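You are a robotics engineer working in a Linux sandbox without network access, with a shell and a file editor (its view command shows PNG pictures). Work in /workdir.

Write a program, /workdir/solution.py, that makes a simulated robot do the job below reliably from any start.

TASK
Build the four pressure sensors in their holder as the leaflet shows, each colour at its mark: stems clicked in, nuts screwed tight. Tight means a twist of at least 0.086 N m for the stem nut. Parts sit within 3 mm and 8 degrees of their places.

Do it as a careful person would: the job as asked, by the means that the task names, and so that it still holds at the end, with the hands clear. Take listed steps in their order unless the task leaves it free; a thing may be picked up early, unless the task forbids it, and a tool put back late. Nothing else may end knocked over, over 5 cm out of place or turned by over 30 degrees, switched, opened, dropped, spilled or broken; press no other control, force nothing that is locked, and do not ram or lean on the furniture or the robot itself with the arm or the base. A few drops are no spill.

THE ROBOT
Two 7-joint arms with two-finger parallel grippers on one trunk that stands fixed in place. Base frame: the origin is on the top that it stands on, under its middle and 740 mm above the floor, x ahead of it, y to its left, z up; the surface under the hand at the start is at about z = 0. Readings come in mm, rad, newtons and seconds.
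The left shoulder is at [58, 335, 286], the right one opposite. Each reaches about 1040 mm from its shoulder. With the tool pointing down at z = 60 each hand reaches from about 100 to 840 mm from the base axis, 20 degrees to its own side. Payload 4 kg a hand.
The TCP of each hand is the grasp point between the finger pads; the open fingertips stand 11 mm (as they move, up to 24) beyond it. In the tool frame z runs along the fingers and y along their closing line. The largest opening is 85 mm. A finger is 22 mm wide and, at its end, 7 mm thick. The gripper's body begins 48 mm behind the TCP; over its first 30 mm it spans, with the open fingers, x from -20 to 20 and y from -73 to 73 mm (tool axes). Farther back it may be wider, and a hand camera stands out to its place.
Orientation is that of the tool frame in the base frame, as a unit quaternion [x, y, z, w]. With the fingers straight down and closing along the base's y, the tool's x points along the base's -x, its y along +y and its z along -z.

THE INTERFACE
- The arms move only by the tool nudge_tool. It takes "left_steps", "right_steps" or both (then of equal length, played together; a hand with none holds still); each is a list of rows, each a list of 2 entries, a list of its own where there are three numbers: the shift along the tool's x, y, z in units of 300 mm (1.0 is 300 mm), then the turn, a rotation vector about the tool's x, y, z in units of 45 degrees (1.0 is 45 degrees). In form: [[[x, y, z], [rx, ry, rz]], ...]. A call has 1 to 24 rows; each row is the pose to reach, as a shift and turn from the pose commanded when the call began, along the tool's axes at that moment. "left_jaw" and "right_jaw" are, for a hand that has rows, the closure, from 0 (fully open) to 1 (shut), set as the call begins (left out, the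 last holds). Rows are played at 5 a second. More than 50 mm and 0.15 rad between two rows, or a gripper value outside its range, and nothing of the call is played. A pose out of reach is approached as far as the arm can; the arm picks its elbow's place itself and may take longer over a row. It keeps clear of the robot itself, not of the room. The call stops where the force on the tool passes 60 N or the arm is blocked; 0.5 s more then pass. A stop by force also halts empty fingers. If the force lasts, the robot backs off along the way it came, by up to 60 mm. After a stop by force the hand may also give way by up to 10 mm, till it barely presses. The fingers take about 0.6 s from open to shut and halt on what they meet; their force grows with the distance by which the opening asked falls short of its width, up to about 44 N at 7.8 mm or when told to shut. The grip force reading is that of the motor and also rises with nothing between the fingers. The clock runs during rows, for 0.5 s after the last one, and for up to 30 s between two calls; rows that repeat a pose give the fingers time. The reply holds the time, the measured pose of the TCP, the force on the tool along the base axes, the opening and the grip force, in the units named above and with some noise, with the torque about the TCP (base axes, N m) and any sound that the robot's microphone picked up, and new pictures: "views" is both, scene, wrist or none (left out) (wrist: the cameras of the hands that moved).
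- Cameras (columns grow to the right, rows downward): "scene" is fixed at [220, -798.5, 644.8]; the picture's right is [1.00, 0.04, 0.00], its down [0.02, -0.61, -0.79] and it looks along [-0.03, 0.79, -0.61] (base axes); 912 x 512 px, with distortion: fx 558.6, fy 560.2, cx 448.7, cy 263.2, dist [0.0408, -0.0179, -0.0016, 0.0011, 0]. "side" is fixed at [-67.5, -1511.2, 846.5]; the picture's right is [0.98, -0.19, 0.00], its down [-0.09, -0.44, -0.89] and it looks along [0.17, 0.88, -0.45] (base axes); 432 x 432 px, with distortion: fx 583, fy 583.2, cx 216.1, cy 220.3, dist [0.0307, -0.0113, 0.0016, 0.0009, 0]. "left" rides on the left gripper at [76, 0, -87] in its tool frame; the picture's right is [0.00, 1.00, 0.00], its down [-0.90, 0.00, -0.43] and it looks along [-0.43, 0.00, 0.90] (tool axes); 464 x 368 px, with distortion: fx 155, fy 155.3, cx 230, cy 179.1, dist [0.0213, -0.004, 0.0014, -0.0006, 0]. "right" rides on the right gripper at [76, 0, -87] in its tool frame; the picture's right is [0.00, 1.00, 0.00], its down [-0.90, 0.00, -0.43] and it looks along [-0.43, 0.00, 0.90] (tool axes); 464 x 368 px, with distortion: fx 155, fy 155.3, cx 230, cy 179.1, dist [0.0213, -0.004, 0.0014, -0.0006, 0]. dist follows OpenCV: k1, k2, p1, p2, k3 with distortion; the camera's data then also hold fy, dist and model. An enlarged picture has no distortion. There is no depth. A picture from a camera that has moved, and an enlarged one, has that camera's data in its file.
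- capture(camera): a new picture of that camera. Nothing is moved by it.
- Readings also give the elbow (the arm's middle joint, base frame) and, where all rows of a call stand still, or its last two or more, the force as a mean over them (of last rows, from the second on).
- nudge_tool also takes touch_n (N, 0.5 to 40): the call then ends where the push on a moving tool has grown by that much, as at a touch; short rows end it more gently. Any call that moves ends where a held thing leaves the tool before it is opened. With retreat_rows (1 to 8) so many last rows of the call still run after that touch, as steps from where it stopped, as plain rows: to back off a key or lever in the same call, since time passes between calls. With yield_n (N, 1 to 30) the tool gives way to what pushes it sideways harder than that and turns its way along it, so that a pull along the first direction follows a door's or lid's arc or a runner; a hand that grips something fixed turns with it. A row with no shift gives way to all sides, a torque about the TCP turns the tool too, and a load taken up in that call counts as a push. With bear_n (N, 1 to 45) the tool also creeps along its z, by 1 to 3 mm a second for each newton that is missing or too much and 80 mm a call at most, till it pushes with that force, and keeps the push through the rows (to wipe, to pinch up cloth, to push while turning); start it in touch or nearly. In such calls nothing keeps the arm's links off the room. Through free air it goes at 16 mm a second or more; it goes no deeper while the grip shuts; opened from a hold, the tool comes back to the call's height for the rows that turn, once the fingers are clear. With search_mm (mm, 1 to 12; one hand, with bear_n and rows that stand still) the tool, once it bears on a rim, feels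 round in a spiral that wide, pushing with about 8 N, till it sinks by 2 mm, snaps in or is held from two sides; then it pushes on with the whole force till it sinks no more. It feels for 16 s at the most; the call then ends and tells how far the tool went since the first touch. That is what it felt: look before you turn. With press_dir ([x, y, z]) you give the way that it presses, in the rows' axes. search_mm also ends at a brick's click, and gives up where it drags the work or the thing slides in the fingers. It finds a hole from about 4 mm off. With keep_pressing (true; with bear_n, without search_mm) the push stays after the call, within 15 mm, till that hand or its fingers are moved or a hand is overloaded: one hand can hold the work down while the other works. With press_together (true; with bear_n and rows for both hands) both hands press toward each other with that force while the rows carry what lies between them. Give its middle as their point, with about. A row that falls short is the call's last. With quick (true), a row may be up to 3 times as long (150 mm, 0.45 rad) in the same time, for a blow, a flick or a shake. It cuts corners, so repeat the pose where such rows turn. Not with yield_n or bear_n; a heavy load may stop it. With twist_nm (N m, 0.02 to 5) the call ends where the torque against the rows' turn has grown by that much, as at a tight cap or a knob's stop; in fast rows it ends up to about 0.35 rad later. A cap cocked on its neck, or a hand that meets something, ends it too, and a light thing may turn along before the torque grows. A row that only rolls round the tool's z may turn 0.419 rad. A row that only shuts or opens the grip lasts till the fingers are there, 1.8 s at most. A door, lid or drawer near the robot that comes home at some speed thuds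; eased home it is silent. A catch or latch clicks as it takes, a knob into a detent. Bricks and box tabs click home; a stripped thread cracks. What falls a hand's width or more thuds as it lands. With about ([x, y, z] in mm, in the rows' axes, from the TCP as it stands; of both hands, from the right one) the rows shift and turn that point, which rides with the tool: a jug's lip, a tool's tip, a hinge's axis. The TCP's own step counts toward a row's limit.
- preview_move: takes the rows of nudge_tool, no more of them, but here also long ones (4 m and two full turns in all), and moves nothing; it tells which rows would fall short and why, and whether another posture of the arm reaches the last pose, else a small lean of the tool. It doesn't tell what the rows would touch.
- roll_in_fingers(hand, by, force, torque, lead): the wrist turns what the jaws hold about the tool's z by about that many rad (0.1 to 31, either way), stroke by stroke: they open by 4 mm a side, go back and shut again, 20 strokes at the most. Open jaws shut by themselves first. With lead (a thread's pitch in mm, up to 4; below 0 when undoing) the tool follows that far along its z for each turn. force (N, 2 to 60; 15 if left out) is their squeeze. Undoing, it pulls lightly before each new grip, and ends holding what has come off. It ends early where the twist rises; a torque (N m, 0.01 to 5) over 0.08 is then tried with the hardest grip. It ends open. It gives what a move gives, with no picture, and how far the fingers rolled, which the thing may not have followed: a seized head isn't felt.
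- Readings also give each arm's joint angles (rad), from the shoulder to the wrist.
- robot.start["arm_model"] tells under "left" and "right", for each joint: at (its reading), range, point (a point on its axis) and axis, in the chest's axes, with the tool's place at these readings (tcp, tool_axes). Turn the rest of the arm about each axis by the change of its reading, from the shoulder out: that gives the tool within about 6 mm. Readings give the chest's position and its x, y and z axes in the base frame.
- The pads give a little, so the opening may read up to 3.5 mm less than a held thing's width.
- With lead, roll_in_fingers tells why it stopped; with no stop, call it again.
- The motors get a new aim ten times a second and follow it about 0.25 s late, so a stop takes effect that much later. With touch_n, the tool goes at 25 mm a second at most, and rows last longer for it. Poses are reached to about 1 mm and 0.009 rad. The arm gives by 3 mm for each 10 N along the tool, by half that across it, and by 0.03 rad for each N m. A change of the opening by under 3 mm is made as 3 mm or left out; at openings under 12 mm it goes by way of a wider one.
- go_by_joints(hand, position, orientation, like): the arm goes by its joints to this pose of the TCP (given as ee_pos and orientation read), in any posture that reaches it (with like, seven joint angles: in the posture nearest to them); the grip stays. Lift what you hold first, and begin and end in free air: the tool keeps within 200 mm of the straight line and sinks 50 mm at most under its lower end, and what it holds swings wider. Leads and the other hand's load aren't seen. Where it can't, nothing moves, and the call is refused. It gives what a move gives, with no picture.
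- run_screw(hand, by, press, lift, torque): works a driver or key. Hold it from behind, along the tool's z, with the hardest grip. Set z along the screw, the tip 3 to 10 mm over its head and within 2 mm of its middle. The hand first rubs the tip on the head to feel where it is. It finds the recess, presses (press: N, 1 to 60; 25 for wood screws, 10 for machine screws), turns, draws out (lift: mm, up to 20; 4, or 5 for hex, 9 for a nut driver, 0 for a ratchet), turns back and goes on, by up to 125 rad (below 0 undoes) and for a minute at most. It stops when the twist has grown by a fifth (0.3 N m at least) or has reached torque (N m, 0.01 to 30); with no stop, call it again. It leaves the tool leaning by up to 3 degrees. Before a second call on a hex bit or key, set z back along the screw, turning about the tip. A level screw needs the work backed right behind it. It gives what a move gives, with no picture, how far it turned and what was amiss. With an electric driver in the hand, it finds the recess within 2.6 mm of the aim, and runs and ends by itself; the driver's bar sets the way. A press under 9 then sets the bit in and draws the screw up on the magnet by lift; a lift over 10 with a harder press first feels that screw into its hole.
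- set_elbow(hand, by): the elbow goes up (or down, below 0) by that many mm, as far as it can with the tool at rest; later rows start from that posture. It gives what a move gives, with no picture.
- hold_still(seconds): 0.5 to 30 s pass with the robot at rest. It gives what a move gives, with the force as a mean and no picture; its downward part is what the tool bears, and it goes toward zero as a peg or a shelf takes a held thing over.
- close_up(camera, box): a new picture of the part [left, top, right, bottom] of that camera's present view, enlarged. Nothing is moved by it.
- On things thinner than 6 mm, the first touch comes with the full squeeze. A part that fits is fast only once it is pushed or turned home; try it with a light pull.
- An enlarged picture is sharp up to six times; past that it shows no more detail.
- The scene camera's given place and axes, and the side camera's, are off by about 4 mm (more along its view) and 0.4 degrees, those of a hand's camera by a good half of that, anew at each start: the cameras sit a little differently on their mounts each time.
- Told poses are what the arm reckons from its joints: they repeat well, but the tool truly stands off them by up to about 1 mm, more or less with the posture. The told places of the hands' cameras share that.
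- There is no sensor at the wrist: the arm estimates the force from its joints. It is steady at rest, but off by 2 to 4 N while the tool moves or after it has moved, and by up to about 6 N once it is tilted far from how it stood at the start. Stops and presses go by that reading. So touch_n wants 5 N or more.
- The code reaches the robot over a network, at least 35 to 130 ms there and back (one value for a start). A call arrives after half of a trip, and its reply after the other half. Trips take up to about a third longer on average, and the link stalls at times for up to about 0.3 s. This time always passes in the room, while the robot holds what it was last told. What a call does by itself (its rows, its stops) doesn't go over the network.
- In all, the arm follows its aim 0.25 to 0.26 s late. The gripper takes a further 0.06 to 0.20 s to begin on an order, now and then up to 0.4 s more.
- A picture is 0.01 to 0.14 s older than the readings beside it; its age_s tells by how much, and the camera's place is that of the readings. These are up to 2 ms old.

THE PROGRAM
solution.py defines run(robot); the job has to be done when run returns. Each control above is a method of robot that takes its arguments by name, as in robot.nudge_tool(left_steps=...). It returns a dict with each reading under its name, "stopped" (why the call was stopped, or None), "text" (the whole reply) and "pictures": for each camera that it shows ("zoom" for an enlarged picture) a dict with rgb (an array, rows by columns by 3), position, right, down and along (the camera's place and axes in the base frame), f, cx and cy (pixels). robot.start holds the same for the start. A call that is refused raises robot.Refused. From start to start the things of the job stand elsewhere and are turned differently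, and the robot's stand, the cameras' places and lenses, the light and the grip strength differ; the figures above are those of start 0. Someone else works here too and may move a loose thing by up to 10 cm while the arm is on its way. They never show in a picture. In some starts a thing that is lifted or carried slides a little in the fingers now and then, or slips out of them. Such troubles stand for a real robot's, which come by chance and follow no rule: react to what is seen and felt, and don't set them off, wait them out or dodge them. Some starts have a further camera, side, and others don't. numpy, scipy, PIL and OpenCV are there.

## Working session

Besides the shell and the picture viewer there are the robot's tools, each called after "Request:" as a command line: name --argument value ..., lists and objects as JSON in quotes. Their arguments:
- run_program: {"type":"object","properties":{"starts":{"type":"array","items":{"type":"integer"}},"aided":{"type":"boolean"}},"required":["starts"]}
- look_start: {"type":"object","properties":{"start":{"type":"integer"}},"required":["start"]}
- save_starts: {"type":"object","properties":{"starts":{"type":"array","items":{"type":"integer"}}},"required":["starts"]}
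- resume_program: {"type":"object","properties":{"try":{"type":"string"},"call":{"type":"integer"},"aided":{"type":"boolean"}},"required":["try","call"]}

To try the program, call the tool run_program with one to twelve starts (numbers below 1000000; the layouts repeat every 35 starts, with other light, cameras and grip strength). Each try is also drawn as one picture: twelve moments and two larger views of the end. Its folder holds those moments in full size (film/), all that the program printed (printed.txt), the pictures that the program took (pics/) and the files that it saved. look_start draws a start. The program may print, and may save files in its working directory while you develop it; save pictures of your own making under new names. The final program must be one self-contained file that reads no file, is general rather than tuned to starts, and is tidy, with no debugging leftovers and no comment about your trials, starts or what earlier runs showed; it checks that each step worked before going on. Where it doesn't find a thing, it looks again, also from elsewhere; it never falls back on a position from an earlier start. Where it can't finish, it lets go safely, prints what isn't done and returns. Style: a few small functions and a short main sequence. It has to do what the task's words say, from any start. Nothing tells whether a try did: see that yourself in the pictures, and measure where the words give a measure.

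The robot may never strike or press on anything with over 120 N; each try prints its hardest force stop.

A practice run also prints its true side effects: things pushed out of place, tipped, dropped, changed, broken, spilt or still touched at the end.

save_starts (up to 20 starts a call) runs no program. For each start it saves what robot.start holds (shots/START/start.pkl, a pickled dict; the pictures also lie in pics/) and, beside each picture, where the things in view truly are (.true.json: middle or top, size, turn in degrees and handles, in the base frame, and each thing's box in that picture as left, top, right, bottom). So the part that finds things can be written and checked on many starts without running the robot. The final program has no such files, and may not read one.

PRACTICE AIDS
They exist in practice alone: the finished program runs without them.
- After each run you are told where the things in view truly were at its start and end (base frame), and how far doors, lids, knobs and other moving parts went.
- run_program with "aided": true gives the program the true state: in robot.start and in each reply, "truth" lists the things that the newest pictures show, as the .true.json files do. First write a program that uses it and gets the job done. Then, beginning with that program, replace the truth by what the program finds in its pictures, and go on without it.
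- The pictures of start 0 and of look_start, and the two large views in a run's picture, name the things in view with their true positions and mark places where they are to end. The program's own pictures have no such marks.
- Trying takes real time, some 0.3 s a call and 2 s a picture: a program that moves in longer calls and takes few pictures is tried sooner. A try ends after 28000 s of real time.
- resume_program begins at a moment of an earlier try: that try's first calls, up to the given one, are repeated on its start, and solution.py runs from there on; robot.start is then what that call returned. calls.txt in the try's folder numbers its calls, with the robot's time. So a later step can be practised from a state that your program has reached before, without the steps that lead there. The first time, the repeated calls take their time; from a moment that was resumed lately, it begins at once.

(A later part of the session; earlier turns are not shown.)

```bash
cd /workdir && ls && wc -l src/*.py && cat mk && cat src/f_job.py
```

```text
ba.py
colstat.py
data.py
dev
devlib.py
ed.py
ev
exp.py
fake.py
gd.py
held.sh
insp.py
lg
lib.py
meas.py
mk
montage.py
mos.py
nd.py
old
padfit.py
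pics
plotlay.py
rl.py
runs
see.py
shots
showlog.py
smoke.py
solution.py
src
start0
t_all.py
t_fix.py
t_plan.py
tab.py
tb
tip.py
tmp
  147 src/a_geom.py
  230 src/b_shapes.py
  179 src/c_vision.py
  231 src/d_scene.py
  262 src/e_robot.py
  445 src/f_job.py
 1494 total
#!/bin/bash
cd /workdir
if [ "$1" = final ]; then cat src/*.py > solution.py; else cat src/*.py dev/wrap.py "$@" > solution.py; fi
python3 smoke.py | tr "\n" " " && wc -l solution.py


# ---------------------------------------------------------------- looking

TILES = [(left, top, left + 132, top + 105) for left in (108, 224) for top in (0, 89)]


def viewpoints(target, height):
    """Tool poses at that height in which the camera has the target straight ahead, clear of the fingers."""
    leans = np.vstack([turn(X, span(-30, 30, 15) * DEG), turn(Y, np.array([-30, -15, 15, 30]) * DEG)])
    poses = shifted((spins(ROUND)[:, None] @ DOWN @ frame(leans)).reshape(-1, 4, 4), target) @ frame(origin=-76 * X)
    return shifted(poses, poses[:, :3, 2] * ((height - poses[:, 2, 3]) / poses[:, 2, 2])[:, None])


def prepare(cell):
    """Finds how the hands' cameras sit, and takes the hands out of each other's way."""
    for arm in cell.arms:
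        arm.move(raised(arm.aim, HIGH - arm.aim[2, 3]))
        views = [arm.picture(carried(arm.pose, face), 9) for face, _ in pad_faces(arm.opening).prints]
        arm.correction = calibrate(views, arm.pose, arm.opening)
        with suppress(Trouble):
            arm.go_home()


def scan(cell, spot, facing):
    """A wide picture of the table round a spot, and four enlarged ones."""
    options = viewpoints(spot * [1, 1, 0], HIGH)[:, None]
    arm, _ = cell.go_to_best(options, options[:, 0, :3, 0] @ facing,
                             lambda arm, index: arm.crowding(options[index], arm.opening, cell.others()))
    return arm.close_up((0, 0, *arm.lens.rgb.shape[1::-1])), [arm.close_up(box) for box in TILES]


def meet_holder(cell):
    """Finds the holder and lists the parts that its marks ask for."""
    tiles = []
    for y, x in product((-50, -280, 180), (320, 520, 200)):
        tiles += scan(cell, np.array([x, y, 0]), X)[1]
        cell.holder.pose = find_holder(tiles)
        if cell.holder.pose is not None:
            break
    else:
        raise Trouble("the holder is not to be seen")
    for colour, x in zip(find_marks(tiles, cell.holder), POCKETS):
        cell.marks.append(Thing(MARK, cell.holder.pose @ frame(origin=(x, MARK_ROW, 7.3)), colour))
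        cell.parts.append(Part(SENSOR, colour=colour, name=f"{colour} sensor", base=cell.holder,
                               seat=frame(turn(UP, 90 * DEG), (x, 0, SENSOR.seat))))
    for shape, sensor in list(product((STEM, GROMMET, NUT), cell.parts)):
        cell.parts.append(Part(shape, colour="dark" if shape is GROMMET else sensor.colour, name=f"{sensor.name}'s {shape.name}",
                               base=sensor, seat=raised(frame(), shape.seat - SENSOR.seat), after=cell.parts[-len(POCKETS)]))


def survey(cell, spots, facing):
    """Looks over the spots, and there for the large things whose places are not known; gives the enlarged pictures."""
    wide, tiles = zip(*[scan(cell, spot, facing) for spot in spots])
    tiles = sum(tiles, [])
    if cell.leaflet.pose is None:
        cell.leaflet.pose = find_leaflet(wide, cell.holder)
    for thing, views in (cell.bar, tiles), (cell.carton, wide):
        if thing.pose is None:
            thing.pose = find_wooden(views, thing.shape, cell.others())
    return tiles


def survey_table(cell, swing=0.0):
    spots = np.array([(x, y, 0) for x in (-310, 10, 330) for y in (-170, 50)])
    return survey(cell, carried(cell.holder.pose, spots), turn(UP, swing) @ cell.holder.pose[:3, 1])


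def sighting(cell, tiles, part, least=0.35):
    """The likeliest pose of a part in a survey's pictures, if there is any; earlier sightings count less."""
    corners = carried(cell.holder.pose, oblong(1200, 720, 0, y=-50))[:, :2]
    area = EVERYWHERE if part.lifted else np.c_[corners.min(0), corners.max(0)]
    score, pose = find_part(tiles, part, cell.others(part), [*cell.decoys, *part.sightings], area)
    if score > least:
        part.sightings += (pose,)
        return pose


def meet_parts(cell):
    tiles = survey_table(cell)
    for part in sorted(cell.parts, key=lambda part: -part.shape.radius):
        part.pose = sighting(cell, tiles, part)


def look_closely(cell, thing):
    """Two close views of a thing's place, from points some way apart."""
    spot, others = np.minimum(thing.middle, [np.inf, np.inf, 25]), cell.others(thing)
    options = viewpoints(spot, CLOSE)[:, None] @ frame(origin=[-38 * Y, 38 * Y])
    around = spot + ring(thing.shape.radius, 0, 6)

    def penalty(arm, index):
        eyes = (options[index] @ arm.lens.pose)[:, :3, 3]
        return arm.crowding(options[index], arm.opening, others) + 4 * np.mean([hidden(eye, around, others) for eye in eyes])

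    _, across, along = abs(thing.pose[:3, 2] @ options[:, 0, :3, :3]).T
    arm, index = cell.go_to_best(options, across + 4 * (1 - along) * (thing.shape is SENSOR), penalty)
    first = arm.picture(spot[None], 65)
    arm.move(options[index, 1])
    return [first, arm.picture(spot[None], 65)]


def measure_holder(cell):
    track(look_closely(cell, cell.marks[0]) + look_closely(cell, cell.marks[-1]), cell.holder, cell.others(cell.holder))


def inspect(cell, part, last=False):
    """Measures a part and its neighbours from close by; tells whether it is there."""
    views, spot, others = look_closely(cell, part), part.middle * [1, 1, 0], cell.others(part)
    for other in cell.bar, *[other for other in cell.parts if not (other.placed and other.after)]:
        if other in others and other.distance(spot[None])[0] < 55:
            track(views, other, cell.others(other))
    score, pose = find_part(views, part, others, cell.decoys, spot[:2, None] + [-50, 50])
    part.pose = settle(views, part.at(pose), others) if score > 0.3 else None
    if score < 0.45 and (part.pose is None or likeness(views, part, others, 0.7) < 1 - score):
        part.pose = None
        return False
    return last or part.shape is not SENSOR or abs(facing(views, part)) > 0.3 or inspect(cell, part, True)


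def guesses(cell, part):
    """Where to look for a part: where it was last seen, round there, anywhere on the table, along the holder."""
    last = part.pose
    if last is not None:
        yield last
        yield sighting(cell, survey(cell, [last[:3, 3]], cell.holder.pose[:3, 1]), part, 0.5)
    tiles = survey_table(cell, next(cell.swings))
    yield sighting(cell, tiles, part)
    if part.lifted:
        yield from [cell.holder.pose @ frame(origin=(x, -9, 15)) for x in (-126, -42, 42, 126)]
    for _ in range(3):
        yield sighting(cell, tiles, part)


def locate(cell, part):
    for part.pose in guesses(cell, part):
        if part.pose is not None and inspect(cell, part):
            return
    for twin in cell.parts:     # it may have fallen into a seat, so those are to be felt next
        if part.lifted and part.after and (twin.shape, twin.colour) == (part.shape, part.colour):
            twin.placed = True
    raise NoWay("it is not to be seen")


# ---------------------------------------------------------------- picking and placing

ATTEMPTS = 14
APPROACH = 38               # height over a grip from which the hand takes its last look
PUSH = 30                   # how far a part is pushed at a time
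NUDGES = [(0, 0), (0, 0), (1.7, 0), (-1.7, 0), (3.4, 0), (-3.4, 0), (0, 1.5), (0, -1.5)]


def transfers(cell, part, pose, goals, extras=0):
    """The grips on a part at that pose, their widths, and what each costs if the part is to go to one of the goals."""
    tools, widths, drawbacks = grasps(part.shape, 15 if part.attempts < 2 else 7.5)
    picks, others = pose @ part.shape.symmetries[:, None] @ tools, cell.others(part)
    tips = picks[..., 2, 3] + fingertip(widths) * picks[..., 2, 2] - 11 * abs(picks[..., 2, 0])
    spin, kind = np.nonzero((picks[..., 2, 2] < -0.37) & (abs(picks[..., 2, 1]) < 0.25) & (tips > 0))
    kinds, rank = np.unique(kind, return_inverse=True)
    picks, places = picks[spin, kind], goals @ tools[kinds, None]
    ends = {arm: extras + arm.effort(places) for arm in cell.arms}

    @lru_cache(None)
    def end_penalty(arm, k):
        total, _ = cheapest(ends[arm][k], lambda goal: arm.crowding(places[k, goal], widths[kinds[k]] + SPREAD, others))
        return total - ends[arm][k].min()

    def penalty(arm, index):
        crowding = 2 * arm.crowding(picks[index], widths[kind[index]] + 4, others)
        return crowding if np.isinf(crowding) else crowding + end_penalty(arm, rank[index])

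    costs = drawbacks[kind] + [ends[arm].min(1)[rank] for arm in cell.arms]
    return tools[kind], widths[kind], (np.stack([raised(picks, APPROACH), picks], 1), costs, penalty)


def destinations(cell, part):
    """First the poses in which a part is seated; then poses on a free spot, with the cost of seating it from each."""
    seats = part.goal @ spins(2 if part.shape is SENSOR else ROUND)
    yield True, seats, 0
    spots = grid(span(100, 700, 20), span(-400, 400, 20), [0])
    crowding = sum(np.exp((45 + 7 * thing.shape.berth - thing.distance(spots + 5 * UP)) / (10 + 3 * thing.shape.berth))
                   for thing in cell.others(part) if thing.shape is not TABLE)
    effort = sum(arm.effort(frame(arm.parking[:3, :3], spots + 25 * UP)).clip(0, 3) for arm in cell.arms)
    spot = spots[np.argmin(2 * crowding + effort + norm(spots - part.middle, axis=1) / 300 + cell.outside(spots) / 2)]
    spares = np.vstack([shifted(spins(12) @ rest, spot) for rest in part.shape.rests])
    onward = np.minimum([cell.best(*transfers(cell, part, spare, seats)[2])[0] for spare in spares], 20)
    spares = np.vstack(spares[:, None] @ spins(2))
    yield False, spares, onward.repeat(2) + 3 * (1 - spares[:, 2, 2])
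    yield False, raised(spares, 12), 0


def reach_for(cell, part):
    """Takes a hand over the part, for the grip that best suits both ends of its way; gives arm, grip and width."""
    for seated, goals, extras in destinations(cell, part):
        grips, widths, (options, costs, penalty) = transfers(cell, part, part.pose, goals, extras)
        with suppress(NoWay):
            arm, index = cell.go_to_best(options, costs, penalty, limit=9 + 5 * part.attempts if seated else np.inf)
            part.pose = options[index, 1] @ inv(grips[index])   # of its like poses, the one that this grip refers to
            room = arm.clearance(raised(options[index, 1], 6), widths[index] + 4, cell.others(part))
            arm.grip(widths[index] + np.clip(room + 2, 4, 12))
            return arm, grips[index], widths[index]
    raise NoWay("no hand can get at it")


def tips_down(headings):
    """Upright and tilted tool poses that have the lowest edge of the fingertips at the origin's height."""
    hands = (spins(headings)[:, None] @ DOWN @ frame(turn(Y, span(-60, 60, 15) * DEG))).reshape(-1, 4, 4)
    return shifted(hands, 11 * abs(hands[:, 2, :1]) * UP) @ frame(origin=-fingertip(10) * UP)


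def swivel(cell, part):
    """Turns a lying stem that no grip reaches, by pinching it askew."""
    pinches = shifted(tips_down(ROUND), part.middle - 4 * UP)
    skews = np.arcsin(abs(pinches[:, :3, 1] @ part.pose[:3, 2]).clip(0, 0.9))
    gapes, costs = 16 + 28 * np.tan(skews), np.where(abs(skews - 35 * DEG) < 20 * DEG, 0, np.inf)
    arm, index = cell.go_to_best(np.stack([raised(pinches, APPROACH), pinches], 1), costs,
                                 lambda arm, index: arm.crowding(pinches[index], gapes[index], cell.others(part)))
    arm.grip(gapes[index])
    if arm.lower(pinches[index]) < 3:
        arm.grip(9)
        arm.release()


def pushes(part, others):
    """Ways for the fingertips to push a part along the table: start and end points, and what each costs."""
    corners, others = part.corners, [other for other in others if other.shape is not TABLE]
    for axes in spins(12):
        way, points = axes[:3, 0], local(axes, corners)
        first, *rooms = [min(other.distance(corners + gone * way).min() for other in others) for gone in span(0, PUSH, 6)]
        if min(rooms) > np.clip(first - 0.5, -3, 2):
            cost = norm(part.middle + PUSH * way - 400 * X) / 10 - min(rooms[-1], 25) / 5
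            for height, aside in product(np.arange(points[:, 2].min() + 3, points[:, 2].max() - 2, 3), (0, 0.3, -0.3)):
                along, across, _ = points[points[:, 2] > height + 2].T
                touch = axes[:3, :3] @ [along.min(), across.min() + (0.5 + aside) * np.ptp(across), height]
                yield touch - 20 * way, touch + (PUSH - 8) * way, cost + height / 5 + 8 * abs(aside)


def shove(cell, part):
    """Pushes a part that no grip reaches towards more room, with the fingers shut."""
    others = cell.others(part)
    ways = [(frame(origin=[start + APPROACH * UP, *np.linspace(start, end, 4)]) @ hand, cost)
            for (start, end, cost), hand in product(pushes(part, others), tips_down(12))]
    if ways:
        options, costs = map(np.array, zip(*ways))
        arm, index = cell.go_to_best(options, costs, lambda arm, index: arm.crowding(options[index], 0, others))
        arm.grip(0)
        if arm.lower(options[index, 1]) < 2:
            arm.lower(options[index, -1], 2 * TOUCH)
        arm.shunned.append(options[index, 1])
        part.pose = shifted(part.pose, 0.7 * (arm.pose - options[index, 1])[:3, 3] * [1, 1, 0])


def pick(cell, part):
    arm, grip, width = reach_for(cell, part)
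    view = arm.picture(part.corners, 10)
    if track([view], part, cell.others(part)) < 0.25 and view.hidden(part.corners, cell.others(part)).mean() < 0.5:
        raise Trouble("it is no longer there")
    tool = part.pose @ grip
    arm.move(shifted(tool, APPROACH * (UP - tool[2, 1] * tool[:3, 1])))
    if arm.lower(tool) < 2.5:
        if cell.readings["stopped"]:
            arm.move(raised(arm.aim, 1))
        arm.grip(width - (2.3 if part.shape is GROMMET else 9))
        if arm.squeeze < 0.9:
            cell.decoys.append(part.pose)
        elif -3.5 < arm.opening - width < 2.8:
            arm.part, arm.hold, arm.width = part, shifted(inv(grip), local(arm.pose, tool[:3, 3]) * [1, 0, 1]), width
            part.lifted = True
            return arm
        arm.grip(max(width, arm.opening) + 5)
    arm.shunned.append(tool)
    raise Trouble("the fingers did not get hold of it")


def carry(cell, arm, may_seat=True):
    """Takes the held part over its seat, or else over a free spot; gives the pose to lower it to, and which it is."""
    part, others = arm.part, cell.others(arm.part)
    for seated, goals, extras in islice(destinations(cell, part), not may_seat, None):
        places = goals @ inv(arm.hold)
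        options = np.stack([raised(places, 20 + seated * (part.shape.mouth - part.shape.seat)), places], 1)
        with suppress(NoWay):
            _, index = cell.go_to_best(options, extras,
                                       lambda arm, index: arm.crowding(raised(places[index], 4), arm.opening + SPREAD, others))
            return goals[index], seated
    raise Trouble("there is no way to put it down")


def insert(cell, arm, goal, nudge):
    """Looks at the held part's seat and lowers it in, a little aside by the nudge; lets go if it goes in."""
    part, depth = arm.part, arm.part.shape.mouth - arm.part.shape.seat
    seat = inv(part.base.pose) @ goal
    if part.base is not cell.holder:
        track([arm.picture(part.base.corners, 8)], part.base, cell.others(part.base))
    across = unit(arm.pose[:3, 1] * [1, 1, 0])
    tool = shifted(part.base.pose @ seat @ inv(arm.hold), nudge[0] * np.cross(across, UP) + nudge[1] * across)
    if angle_between(tool, arm.aim) > 4 * DEG:
        return
    arm.move(raised(tool, depth + 5))
    entered = tool[2, 3] + max(0.55 * depth, depth - 10)
    arm.lower(raised(tool, -3))
    if part.shape in (SENSOR, STEM) and arm.pose[2, 3] > entered:
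        arm.lower(raised(tool, -3), 2 * TOUCH)
        if arm.pose[2, 3] > entered:
            arm.feel_in()
    if arm.pose[2, 3] < entered:
        arm.release()
        part.pose, part.placed = part.goal, True
    else:
        arm.move(raised(arm.aim, 20))


def fetch(cell, part):
    locate(cell, part)
    try:
        arm = pick(cell, part)
    except NoWay:
        if part.attempts:
            swivel(cell, part) if part.shape is STEM and part.attempts % 2 else shove(cell, part)
        raise
    try:
        for nudge in NUDGES:
            goal, seated = carry(cell, arm)
            insert(cell, arm, goal, nudge) if seated else arm.put_down()
            if not arm.part:
                return
        raise Trouble("it does not go in")
    finally:
        if arm.part:
            with suppress(Trouble):
                carry(cell, arm, may_seat=False)
            arm.put_down()


# ---------------------------------------------------------------- pressing and screwing

TORQUE = 0.14               # N m, well over the 0.086 asked for
PITCH = 1.0


def stand_over(cell, part, tips, opening, sweep=0.0):
    """Takes a hand upright over a placed part, with room to roll; gives it and its pose with the tips at that height."""
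    sensor = part if part.shape is SENSOR else part.base
    others = [thing for thing in cell.others(sensor) if norm((thing.middle - sensor.middle)[:2]) > 8]
    rolls = frame(turn(UP, np.r_[0, span(-sweep, sweep, 25 * DEG)]))
    poses = raised(spins(ROUND)[:, None] @ DOWN @ rolls, tips + fingertip(opening) - SENSOR.seat)
    lows, lift = sensor.pose @ poses, 85 - tips
    arm, index = cell.go_to_best(np.hstack([raised(lows[:, :1], lift), lows]), 0,
                                 lambda arm, index: arm.crowding(lows[index], opening, others))
    arm.grip(opening)
    views = [arm.picture(sensor.corners, 8)]
    if track(views, sensor, cell.others(sensor)) < 0.25 or part is sensor and not labelled(views, sensor, others):
        sensor.placed = sensor.done
        raise Trouble("the sensor is not to be seen in its place")
    arm.move(raised(sensor.pose @ poses[index, 0], 12 if part is sensor else lift - 8))
    return arm, sensor.pose @ poses[index, 0]


def press(cell, part):
    """Feels with the fingertips that the part's top is as low as it should be, and presses it home if need be."""
    opening, forces = {SENSOR: (0, [12]), STEM: (0, [24, 40]), GROMMET: (13.5, [15, 30]), NUT: (10.5, [])}[part.shape]
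    arm, tool = stand_over(cell, part, part.shape.seat + part.shape.height, opening)
    give = 0.8 * UP + 0.15 * unit((tool[:3, 3] - arm.links.shoulder) * [1, 1, 0])     # of the arm, for each newton
    arm.lower(raised(tool, -5))
    for force in forces:
        if arm.pose[2, 3] - tool[2, 3] > (-2.5 if part.shape is STEM and not part.clicked else 2):
            arm.lower(shifted(tool, -force * give), force)
    excess = arm.pose[2, 3] - tool[2, 3]
    arm.move(raised(arm.aim, 25))
    if abs(excess) > 2.5:
        part.placed = part.shape is STEM and part.clicked
        raise Trouble(f"its top is {excess:.0f} mm off its height")
    part.pose = part.pose if part.shape is SENSOR else part.goal
    if part.shape is STEM and not part.clicked and part.attempts < ATTEMPTS - 1:
        raise Trouble("it has not clicked")


def screw(cell, part):
    """Turns the nut down its thread until it has taken the torque twice running."""
    arm, tool = stand_over(cell, part, NUT.seat + 11, 25, 50 * DEG)
    if arm.lower(tool) > 3:
        raise Trouble("the fingers did not get round it")
    arm.grip(12.5)
    if arm.squeeze < 5:
        part.placed = False
        raise Trouble("it is not on its stem")
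    tight = 0
    for _ in range(12):
        stopped = arm.call("roll_in_fingers", hand=arm.side, by=2 * np.pi, lead=PITCH, torque=TORQUE)
        tight = (tight + 1) * ("torque asked" in stopped)
        if tight == 2:
            return
        arm.move(frame(arm.aim[:3, :3], tool[:3, 3]))
    raise Trouble("it does not get tight")


# ---------------------------------------------------------------- the job

def build_in(cell, part):
    """One attempt at a part; one that is only put down or pushed for a better grip stays to be done."""
    cell.current = part
    if not part.placed:
        fetch(cell, part)
    if part.placed:
        if part.shape is NUT:
            screw(cell, part)
        press(cell, part)
        part.done = True


def build_step(cell, parts):
    """Keeps at each part until it is in; one that can't be found or reached waits for the others."""
    for part in parts * ATTEMPTS:
        while not part.done and part.attempts < ATTEMPTS and (part.after is None or part.after.done):
            try:
                build_in(cell, part)
            except Trouble as trouble:
                print(f"{part.name}: {trouble}")
                if isinstance(trouble, NoWay):
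                    break
            finally:
                part.attempts += 1


def stand_down(cell):
    """Puts down whatever is still held, and takes the hands clear."""
    for arm in sorted(cell.arms, key=lambda arm: not arm.part):
        with suppress(Trouble):
            if arm.part:
                arm.put_down()
            arm.park()


def run(robot):
    cell = Cell(robot)
    try:
        prepare(cell)
        meet_holder(cell)
        meet_parts(cell)
        measure_holder(cell)
        for shape in SENSOR, STEM, GROMMET, NUT:
            build_step(cell, [part for part in cell.parts if part.shape is shape])
    except Trouble as trouble:
        print(f"stopped: {trouble}")
    stand_down(cell)
    undone = [part.name for part in cell.parts if not part.done] if cell.parts else ["everything"]
    print("not done:", ", ".join(undone) or "nothing")
```

```bash
cd /workdir && cat src/e_robot.py && cat dev/wrap.py dev/full.py dev/quiet.py && cat ed.py
```

```text
# ---------------------------------------------------------------- the robot

DOWN = frame(np.diag([-1, 1, -1]))
ROWS = 24
TOUCH = 6                   # N
SPREAD = 11                 # by how much the fingers open to let go
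HIGH, CLOSE = 350, 120      # heights of the TCP for a survey and for a close look


class Trouble(Exception):
    """A step did not work."""


class NoWay(Trouble):
    """A step can't be begun as things stand."""


class Arm:
    def __init__(self, cell, side):
        start = cell.robot.start
        self.cell, self.side = cell, side
        self.links = Linkage(start["arm_model"][side], frame(np.transpose(start["chest axes"]), start["chest position"]))
        self.lens = View(cell.robot.capture(camera=side)["pictures"][side])
        self.lens.pose = inv(self.pose) @ self.lens.pose
        self.correction, self.aim = frame(), self.pose
        self.parking = frame(turn(UP, np.pi), self.links.shoulder + [470, 0, 80]) @ DOWN
        lean = turn(Y, self.links.postures(self.parking)[1])
        self.parked = [Thing(HAND, self.parking), Thing(UPPER_ARM, frame(lean, self.links.shoulder))]
        self.part = self.hold = self.width = None   # the part in the fingers, its pose in the tool frame, its width
        self.shunned = []                           # poses that have not worked

    @property
    def pose(self):
        readings = self.cell.readings
        return frame(Rot.from_quat(readings[f"{self.side}_orientation"]).as_matrix(), readings[f"{self.side}_ee_pos"])

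    @property
    def opening(self):
        return self.cell.readings[f"{self.side}_opening"]

    @property
    def squeeze(self):
        return self.cell.readings[f"{self.side}_grip_force"]

    def call(self, control, aim=None, **arguments):
        """Uses a control that moves the arm; gives why it stopped early, if it did."""
        try:
            self.cell.readings = reply = getattr(self.cell.robot, control)(**arguments)
        except self.cell.robot.Refused as refusal:
            raise Trouble(refusal) from None
        if self.cell.current and "snap" in reply["text"].partition("heard")[2]:
            self.cell.current.clicked = True
        stopped = reply["stopped"] or ""
        if aim is None or stopped or "out of reach" in reply["text"]:
            aim = self.pose
        self.aim = between(aim, self.pose, min(0.2 + gap_between(self.aim, aim) / 200, 1))
        if self.part:
            self.part.pose = self.pose @ self.hold
            if self.opening < self.width - 8 or "left the" in stopped:
                self.release()
                raise Trouble("it slipped out of the fingers")
            if abs(self.opening - self.width) > 4:
                self.width = self.opening
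                raise Trouble("it has turned in the fingers")
        return stopped

    def steps(self, poses):
        """Poses as the controls take them, with the turns counted on past half a turn."""
        rows = inv(self.aim) @ poses
        turns = Rot.from_matrix(rows[:, :3, :3]).as_rotvec()
        for last, this in zip(turns, turns[1:]):
            this -= 2 * np.pi * unit(this) * (norm(this - last) > np.pi)
        return {f"{self.side}_steps": np.stack([rows[:, :3, 3] / 300, turns / (45 * DEG)], 1).tolist()}

    def follow(self, poses, **options):
        for first in range(0, len(poses), ROWS):
            rows = poses[first:first + ROWS]
            stopped = self.call("nudge_tool", rows[-1], **self.steps(rows), **options)
            if stopped or strides(self.aim, rows[-1], 35) > 0.14:
                return stopped or "out of reach"

    def move(self, *poses):
        """Goes straight from pose to pose and comes to rest."""
        stopped = self.follow(np.vstack([line(*leg, 45) for leg in pairwise([self.aim, *poses, *poses[-1:] * 2])]))
        if stopped:
            raise Trouble(f"the {self.side} arm fell short ({stopped})")

    def lower(self, pose, force=TOUCH):
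        """Goes gently towards the pose until the hand meets that force; gives how far it is left above it."""
        for _ in range(2 if force == TOUCH else 1):     # a light touch may be no more than noise
            if not self.follow([*line(self.aim, pose, 1.9), pose], touch_n=force):
                break
        return self.pose[2, 3] - pose[2, 3]

    def feel_in(self):
        """Feels round on the rim that the held part has met, until the part sinks in."""
        self.call("nudge_tool", **self.steps([self.aim] * 2), bear_n=10, search_mm=4, press_dir=(-self.aim[2, :3]).tolist())

    def grip(self, opening):
        self.follow([self.aim] * 3, **{f"{self.side}_jaw": float(np.clip(1 - opening / 85, 0, 1))})

    def release(self):
        self.part = None
        self.grip(self.opening + SPREAD)

    def put_down(self):
        self.lower(raised(self.aim, -self.aim[2, 3]))
        self.release()

    def close_up(self, box):
        picture = self.cell.robot.close_up(camera=self.side, box=[int(edge) for edge in box])["pictures"]["zoom"]
        return View(picture, self.correction, [Thing(gripper(round(self.opening))[0], self.pose)])

    def picture(self, points, border):
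        """A close-up of the points and of that much round them."""
        pixels = self.lens.pixels(local(self.pose, points)[:, None] + border * np.array([X, -X, Y, -Y])).reshape(-1, 2)
        size = np.array(self.lens.rgb.shape[1::-1])
        half = size / 2 * np.clip((np.ptp(pixels, axis=0) / size).max(), 1 / 6, 1)
        middle = np.clip((pixels.min(0) + pixels.max(0)) / 2, half, size - half)
        return self.close_up([*(middle - half), *(middle + half)])

    def clearance(self, poses, opening, things, load=None, berth=0):
        """The least room, up to 20 mm, between the things and the arm in any of the poses."""
        balls = gripper(round(opening))[1]
        if load:
            filling = grid(*[span(axis.min(), axis.max(), 8) for axis in load.shape.corners.T])
            balls = np.vstack([balls, np.c_[carried(self.hold, filling), np.zeros(len(filling))]])
        poses = poses.reshape(-1, 4, 4)
        spine = self.links.spine(poses)
        centres = np.vstack([*carried(poses, balls[:, :3]), spine])
        radii, room = np.r_[np.tile(balls[:, 3], len(poses)), np.full(len(spine), 55)], 20
        for thing in *things, *[link for arm in self.cell.arms if arm is not self for link in arm.parked]:
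            near = np.flatnonzero(centres[:, 2] - radii < thing.middle[2] + thing.shape.radius + 20 + room)
            near = near[norm(centres[near] - thing.middle, axis=1) - radii[near] < thing.shape.radius + room]
            if len(near):
                room = min(room, (thing.distance(centres[near]) - 1.15 * radii[near]).min() - (berth or thing.shape.berth))
        return room

    def crowding(self, poses, opening, things):
        """A penalty for poses that come close to things; room underneath counts little."""
        if self.clearance(poses, opening, things) < 0.6 or self.clearance(raised(poses, 60), opening, []) < -5:
            return np.inf
        return max(8 / self.clearance(raised(poses, 6), opening, things) - 1, 0)

    def effort(self, poses):
        """What speaks against each pose, things apart; infinite if the arm can't take it."""
        strain = self.links.strain(self.links.postures(poses))
        tilt, slant = np.arccos(np.clip(-poses[..., 2, 2], -1, 1)), abs(poses[..., 2, 1])
        cost = 3 * strain ** 2 + 1.5 * tilt ** 2 + 3 * slant + self.cell.outside(self.links.wrists(poses)) / 150
        for pose in self.shunned:
            cost = cost + 3 * np.exp(-(gap_between(poses, pose) / 60) ** 2 - (angle_between(poses, pose) / 0.5) ** 2)
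        return np.where((strain < 1) & (tilt < 68 * DEG) & (poses[..., 2, :] @ [103, 0, -74, 1] > 15), cost, np.inf)

    def posture_at(self, pose):
        """The posture at a pose near the present one, with the roll counted on from the joint's reading."""
        posture, roll = self.links.postures(pose), self.links.roll_sign * self.cell.readings[f"{self.side}_joint angles"][-1]
        posture[-1] = roll + wrap(posture[-1] - roll)
        return posture

    def way_to(self, poses):
        return abs(self.links.postures(poses) - self.posture_at(self.pose)) @ [0.3, 0.3, 0.3, 0.1, 0.1, 0.1]

    def crossing(self, first, last, straight):
        """The rows between two poses on which the joints turn evenly, with the TCP on an arc or kept straight."""
        ends, count = np.array([self.posture_at(first), self.links.postures(last)]), 20
        for _ in range(2):
            shares = np.linspace(0, 1, count + 1)[:, None]
            poses, kept = self.links.forward(ends[0] + shares * (ends[1] - ends[0]))[1], slice(0 if straight else 2, 3)
            poses[:, kept, 3] = first[kept, 3] + shares * (last - first)[kept, 3]
            count = int(count * strides(poses[1:], poses[:-1], 42).max()) + 1
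        return poses

    def routes(self, goal):
        """Ways up, across and down to the goal that are clear of all things, the lowest first."""
        things = self.cell.others(self.part)
        for height in sorted({max(height, min(self.aim[2, 3], goal[2, 3])) for height in (70, 110, 150, 220, 300, 380)}):
            first, last = [raised(pose, max(height - pose[2, 3], 0)) for pose in (self.aim, goal)]
            for straight, bearable in (True, 0.3), (False, 1.2), (True, 1.2):
                across = self.crossing(first, last, straight)
                strain = self.links.strain(self.links.postures(across))
                swept = np.vstack([line(*leg, 8 if leg[0][2, 3] < 105 else 25) for leg in pairwise([first, *across])])
                if (strain.max() < max(bearable, min(strain[[0, -1]].max() + 0.1, 1.2), strain[0] * bearable)
                        and self.clearance(swept, self.opening, things, self.part, 8) > 0):
                    yield np.array([*line(self.aim, first), *across[1:-1], last, *line(last, goal)])
                    break

    def can_follow(self, poses):
        with suppress(self.cell.robot.Refused):
            return "fall short" not in self.cell.robot.preview_move(**self.steps(poses))["text"]

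    def raise_elbow(self):
        if norm(self.links.forward(self.links.postures(self.pose))[0] - self.cell.readings[f"{self.side}_elbow"]) > 50:
            self.call("set_elbow", hand=self.side, by=300)

    def travel(self, goal, *later):
        """Goes to the goal, if there is a way to it and on through the later poses."""
        for route in islice(self.routes(goal), 3):
            samples = route[np.unique(np.linspace(0, len(route) - 1, ROWS - len(later)).round().astype(int))]
            if self.can_follow([*samples, *later]):
                self.move(*route)
                self.raise_elbow()
                return True
        return False

    def go_home(self):
        """Goes by its joints into the parking posture, which has the elbow on top."""
        self.call("go_by_joints", hand=self.side, position=self.parking[:3, 3].tolist(),
                  orientation=Rot.from_matrix(self.parking[:3, :3]).as_quat().tolist(),
                  like=np.insert(self.links.postures(self.parking), 2, 0).tolist())

    def rise(self):
        self.follow(line(self.aim, raised(self.aim, HIGH - self.aim[2, 3])))

    def park(self):
        if gap_between(self.pose, self.parking) > 15 and not self.travel(self.parking):
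            self.rise()
            self.go_home()


class Cell:
    """The robot and what is known of the things round it."""

    def __init__(self, robot):
        self.robot, self.readings = robot, robot.start
        self.arms = [Arm(self, side) for side in ("left", "right")]
        self.holder, self.leaflet, self.bar, self.carton = map(Thing, (HOLDER, LEAFLET, BAR, CARTON))
        self.marks, self.parts = [], []
        self.current = None                         # the part that is being built in
        self.decoys = []                            # poses at which the fingers have closed on nothing
        self.swings = cycle((1, -1, 0.5, -0.5))     # turns of the camera for each further survey

    def others(self, *apart):
        things = [*FIXTURES, self.holder, self.leaflet, self.bar, self.carton, *self.marks, *self.parts]
        return [thing for thing in things if thing.pose is not None and thing not in apart]

    def outside(self, points):
        """How far the points lie outside the area that the known things span."""
        hull = ConvexHull(np.vstack([thing.corners[:, :2] for thing in self.others() if thing.shape is not TABLE]))
        return (points[..., :2] @ hull.equations[:, :2].T + hull.equations[:, 2]).max(-1).clip(0)

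    def best(self, options, costs, penalty):
        """Each option is a series of tool poses. Gives the least total cost, with its arm's and its option's index."""
        efforts = [arm.effort(options).max(1) + arm.way_to(options[:, 0]) + (np.inf if other.part else 0)
                   for arm, other in permutations(self.arms)]
        return cheapest(np.add(costs, efforts), lambda side, index: penalty(self.arms[side], index))

    def go_to_best(self, options, costs, penalty, limit=np.inf):
        """Takes an arm to the start of the best option that it can get to; gives the arm and the option's index."""
        penalty = lru_cache(None)(penalty)
        for attempt in range(12):
            total, (side, index) = self.best(options, costs, penalty)
            if total >= limit:
                break
            self.arms[1 - side].park()
            if attempt == 4:
                self.arms[side].park()
            if self.arms[side].travel(*options[index]):
                return self.arms[side], index
            self.arms[side].shunned.append(options[index, 0])
        raise NoWay("no hand can get there")


# ================================================================ DEV WRAPPER
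import pickle as _pk, time as _tm, os as _os, traceback as _tb
np.set_printoptions(precision=1, suppress=True, linewidth=200)
_S = dict(n=0, depth=0, truth=[], cell=None, t=0.0, fn=[], tt={})
_NAMES = {'sensor': 'wheel sensor', 'stem': 'sensor stem', 'grommet': 'rubber grommet', 'nut': 'stem nut'}
_SH = {x.name: x for x in (SENSOR, STEM, NUT, GROMMET, HOLDER, BAR, CARTON, LEAFLET, MARK, TABLE, TRUNK, COLUMN)}
import builtins as _bi
def _p(*a): _bi.print('%4d %6.1f ' % (_S['n'], _S['t']) + '  ' * _S['depth'] + ' '.join(map(str, a)), flush=True, file=_S['f'])
def _err(th):
    if th.pose is None: return 'None'
    s = '%s ax%s' % (th.middle, np.array2string(th.pose[:3, 0 if th.shape.sides <= 2 else 2], precision=2))
    c = [t for t in _S['truth'] if t['name'] == _NAMES.get(th.shape.name)]
    if c: s += ' ERR%s' % min((th.middle - t['centre'] for t in c), key=norm)
    return s
def _r(v):
    if isinstance(v, Thing): return (getattr(v, 'name', '') or v.shape.name)
    if isinstance(v, Arm): return v.side
    if isinstance(v, (float, np.floating)): return '%.2f' % v
    if isinstance(v, np.ndarray): return str(v[:3, 3]) if v.shape == (4, 4) else '<>' if v.size > 4 else str(v)
    if isinstance(v, tuple): return ','.join(map(_r, v))
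    if isinstance(v, (int, str, bool, np.bool_, np.integer)): return str(v)
    return ''
def _dump(cell): return [(t.shape.name, None if t.pose is None else t.pose.copy(), t.colour, getattr(t, 'name', '')) for t in cell.others()]
class _Robot:
    def __init__(s, r): s.r, s.start, s.Refused = r, r.start, r.Refused; s.log = open('log.pkl', 'wb')
    def __getattr__(s, name):
        def f(**k):
            _S['n'] += 1
            try: r = getattr(s.r, name)(**k)
            except s.r.Refused as e: _p('REFUSED', name, e); raise
            _S['t'] = r.get('time_s', _S['t']); c = _S['cell']
            if r.get('truth') and r.get('pictures'): _S['truth'] = r['truth']
            h = k.get('hand') or k.get('camera') or ('left' if 'left_steps' in k else 'right')
            if name == 'close_up':
                a = c.arms[h == 'right'] if h in ('left', 'right') else c.arms[0]
                _pk.dump(dict(n=_S['n'], fn=list(_S['fn']), hand=h, pic={x: y for x, y in r['pictures']['zoom'].items() if x != 'rgb'}, corr=a.correction, tool=a.pose, opening=a.opening, things=_dump(c), truth=r.get('truth'), held=a.part and a.part.name, **({'png': cv2.imencode('.jpg', np.uint8(r['pictures']['zoom']['rgb']), [cv2.IMWRITE_JPEG_QUALITY, 97, cv2.IMWRITE_JPEG_SAMPLING_FACTOR, cv2.IMWRITE_JPEG_SAMPLING_FACTOR_444])[1]} if _S.get('keep') or c.current and c.current.attempts else {})), s.log); s.log.flush()
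                if s.log.tell() > 25e6: s.log = open('log_%05d.pkl' % _S['n'], 'wb')
            elif name == 'preview_move':
                if 'fall short' in r['text']: _p('. preview', r['text'][:260].replace('\n', ' '))
            elif name != 'capture':
                o = {x: round(y, 2) if isinstance(y, float) else y for x, y in k.items() if not x.endswith('steps') and x not in ('hand', 'press_dir')}
                extra = [l[:230] for l in r['text'].split('\n') if l.strip() and name != 'set_elbow' and not l.startswith(('time_s', 'left_', 'right_', 'chest', 'truth', 'left joints', 'right joints', 'stops so far'))]
                _p('.', name[:5], h[0], len(k.get(h + '_steps', [])), o or '', np.array(r[h + '_ee_pos']), 'F', np.array(r[h + '_contact_force']), 'Tz %.2f o%.1f g%.0f' % (r[h + '_torque'][2], r[h + '_opening'], r[h + '_grip_force']), ' | '.join(extra))
            return r
        return f
def _trace(name):
    g = globals()[name]
    def f(*a, **k):
        th = next((x for x in a if isinstance(x, Thing)), None); quiet = name in ('track', 'track_held', 'find_part', 'settle')
        if name == 'build_in':
            c = a[0]; _pk.dump(dict(things=[(x.pose) for x in (c.holder, c.leaflet, c.bar, c.carton)], marks=[(m.pose, m.colour) for m in c.marks], corr=[x.correction for x in c.arms],
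                parts=[{x: (y.name if isinstance(y, Shape) else ('#', (c.parts + [c.holder]).index(y)) if isinstance(y, Thing) else y) for x, y in vars(p).items()} for p in c.parts]), open('state_%d.pkl' % _S['n'], 'wb'))
        if not quiet: _p('>', name, _r(th))
        _S['depth'] += 1; _S['fn'].append(name + ':' + _r(th)); t0 = _tm.process_time()
        try: out = g(*a, **k)
        except Trouble as e:
            if not hasattr(e, 'seen'): _p('TROUBLE', e); e.seen = 1; _S['troubles'] = _S.get('troubles', 0) + 1
            if _S['troubles'] > globals().get('_MAXT', 12) and name == 'build_in': raise SystemError('dev stop')
            raise
        finally: _S['depth'] -= 1; _S['fn'].pop(); dt = _tm.process_time() - t0; _S['tt'][name] = _S['tt'].get(name, 0) + dt
        if name == 'track_held': _p('  prior', _err(th))
        if name == 'settle': th = th.at(out); _p('  likeness %.2f' % likeness(a[0], th, a[2], 0.7))
        if name == 'find_part': th = th.at(out[1])
        if quiet or out is not None: _p('<', name, _r(th), _r(out), _err(th) if th and quiet else '', 'cpu%.1f' % dt if dt > 1 else '')
        if name in ('reach_for', 'carry', 'stand_over'):
            arm = next((x for x in a if isinstance(x, Arm)), None) or out[0]; _p('  tilt %.0f' % (np.arccos(-arm.pose[2, 2].clip(-1, 1)) / DEG), 'q', np.array2string(np.array(arm.cell.readings[arm.side + '_joint angles']), precision=2))
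        return out
    globals()[name] = f
for _n in 'prepare meet_holder survey inspect reach_for pick carry put_down insert stand_over press screw build_in track shove swivel find_part settle'.split() + globals().get('_MORE', []):
    if _n in globals(): _trace(_n)
_run, _init = run, Cell.__init__
def _cinit(s, r): _S['cell'] = s; _init(s, r)
Cell.__init__ = _cinit
def run(robot):
    global prepare, meet_holder, meet_parts, measure_holder
    _S['f'] = open('log.txt', 'w')
    if robot.start['time_s'] > 1:
        st = _pk.load(open(open('/workdir/tmp/resume.txt').read().strip(), 'rb'))
        def prepare(c):
            for x, p in zip((c.holder, c.leaflet, c.bar, c.carton), st['things']): x.pose = p
            c.marks += [Thing(MARK, *m) for m in st['marks']]
            for a, k in zip(c.arms, st['corr']): a.correction = k
            c.parts += [Part(SENSOR) for _ in st['parts']]
            for p, d in zip(c.parts, st['parts']):
                for x, y in d.items(): setattr(p, x, _SH[y] if x == 'shape' else (c.parts + [c.holder])[y[1]] if isinstance(y, tuple) and y[0] == '#' else y)
        def meet_holder(c): pass
        def measure_holder(c): pass
        def meet_parts(c): pass
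    t0 = _tm.time()
    try: _run(_Robot(robot))
    except Exception: _p('CRASH', _tb.format_exc()); _bi.print('CRASH', _tb.format_exc().strip().split('\n')[-1][:150])
    _bi.print('calls %d sim %.0f real %.0f cpu %.0f' % (_S['n'], _S['t'], _tm.time() - t0, _tm.process_time()), {k: round(v) for k, v in _S['tt'].items() if v > 15})
_MAXT = 200

def print(*a):
    _p('PRINT', *a)
    if a[0].startswith(('not done', 'stopped')): _bi.print(*a)
import glob
def sub(old,new,n=1):
    hits=[p for p in glob.glob('/workdir/src/*.py') if old in open(p).read()]
    assert len(hits)==1 and open(hits[0]).read().count(old)==n,(old[:70],hits,[open(h).read().count(old) for h in hits])
    s=open(hits[0]).read(); open(hits[0],'w').write(s.replace(old,new))
def redef(name,new,indent=''):
    "replace a whole def/class (new='' deletes it)"
    import re
    pat=re.compile(r'^%s(?:def|class) %s[(:].*?(?=^ {0,%d}\S|\Z)'%(indent,name,len(indent)),re.S|re.M)
    hits=[p for p in glob.glob('/workdir/src/*.py') if pat.search(open(p).read())]; assert len(hits)==1,(name,hits)
    s=open(hits[0]).read(); assert len(pat.findall(s))==1,name; m=pat.search(s); tail=m.group(0)[len(m.group(0).rstrip('\n')):]
    open(hits[0],'w').write(s[:m.start()]+(new.strip('\n')+tail if new else '')+s[m.end():])
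def meth(name,new): redef(name,new,'    ')
```

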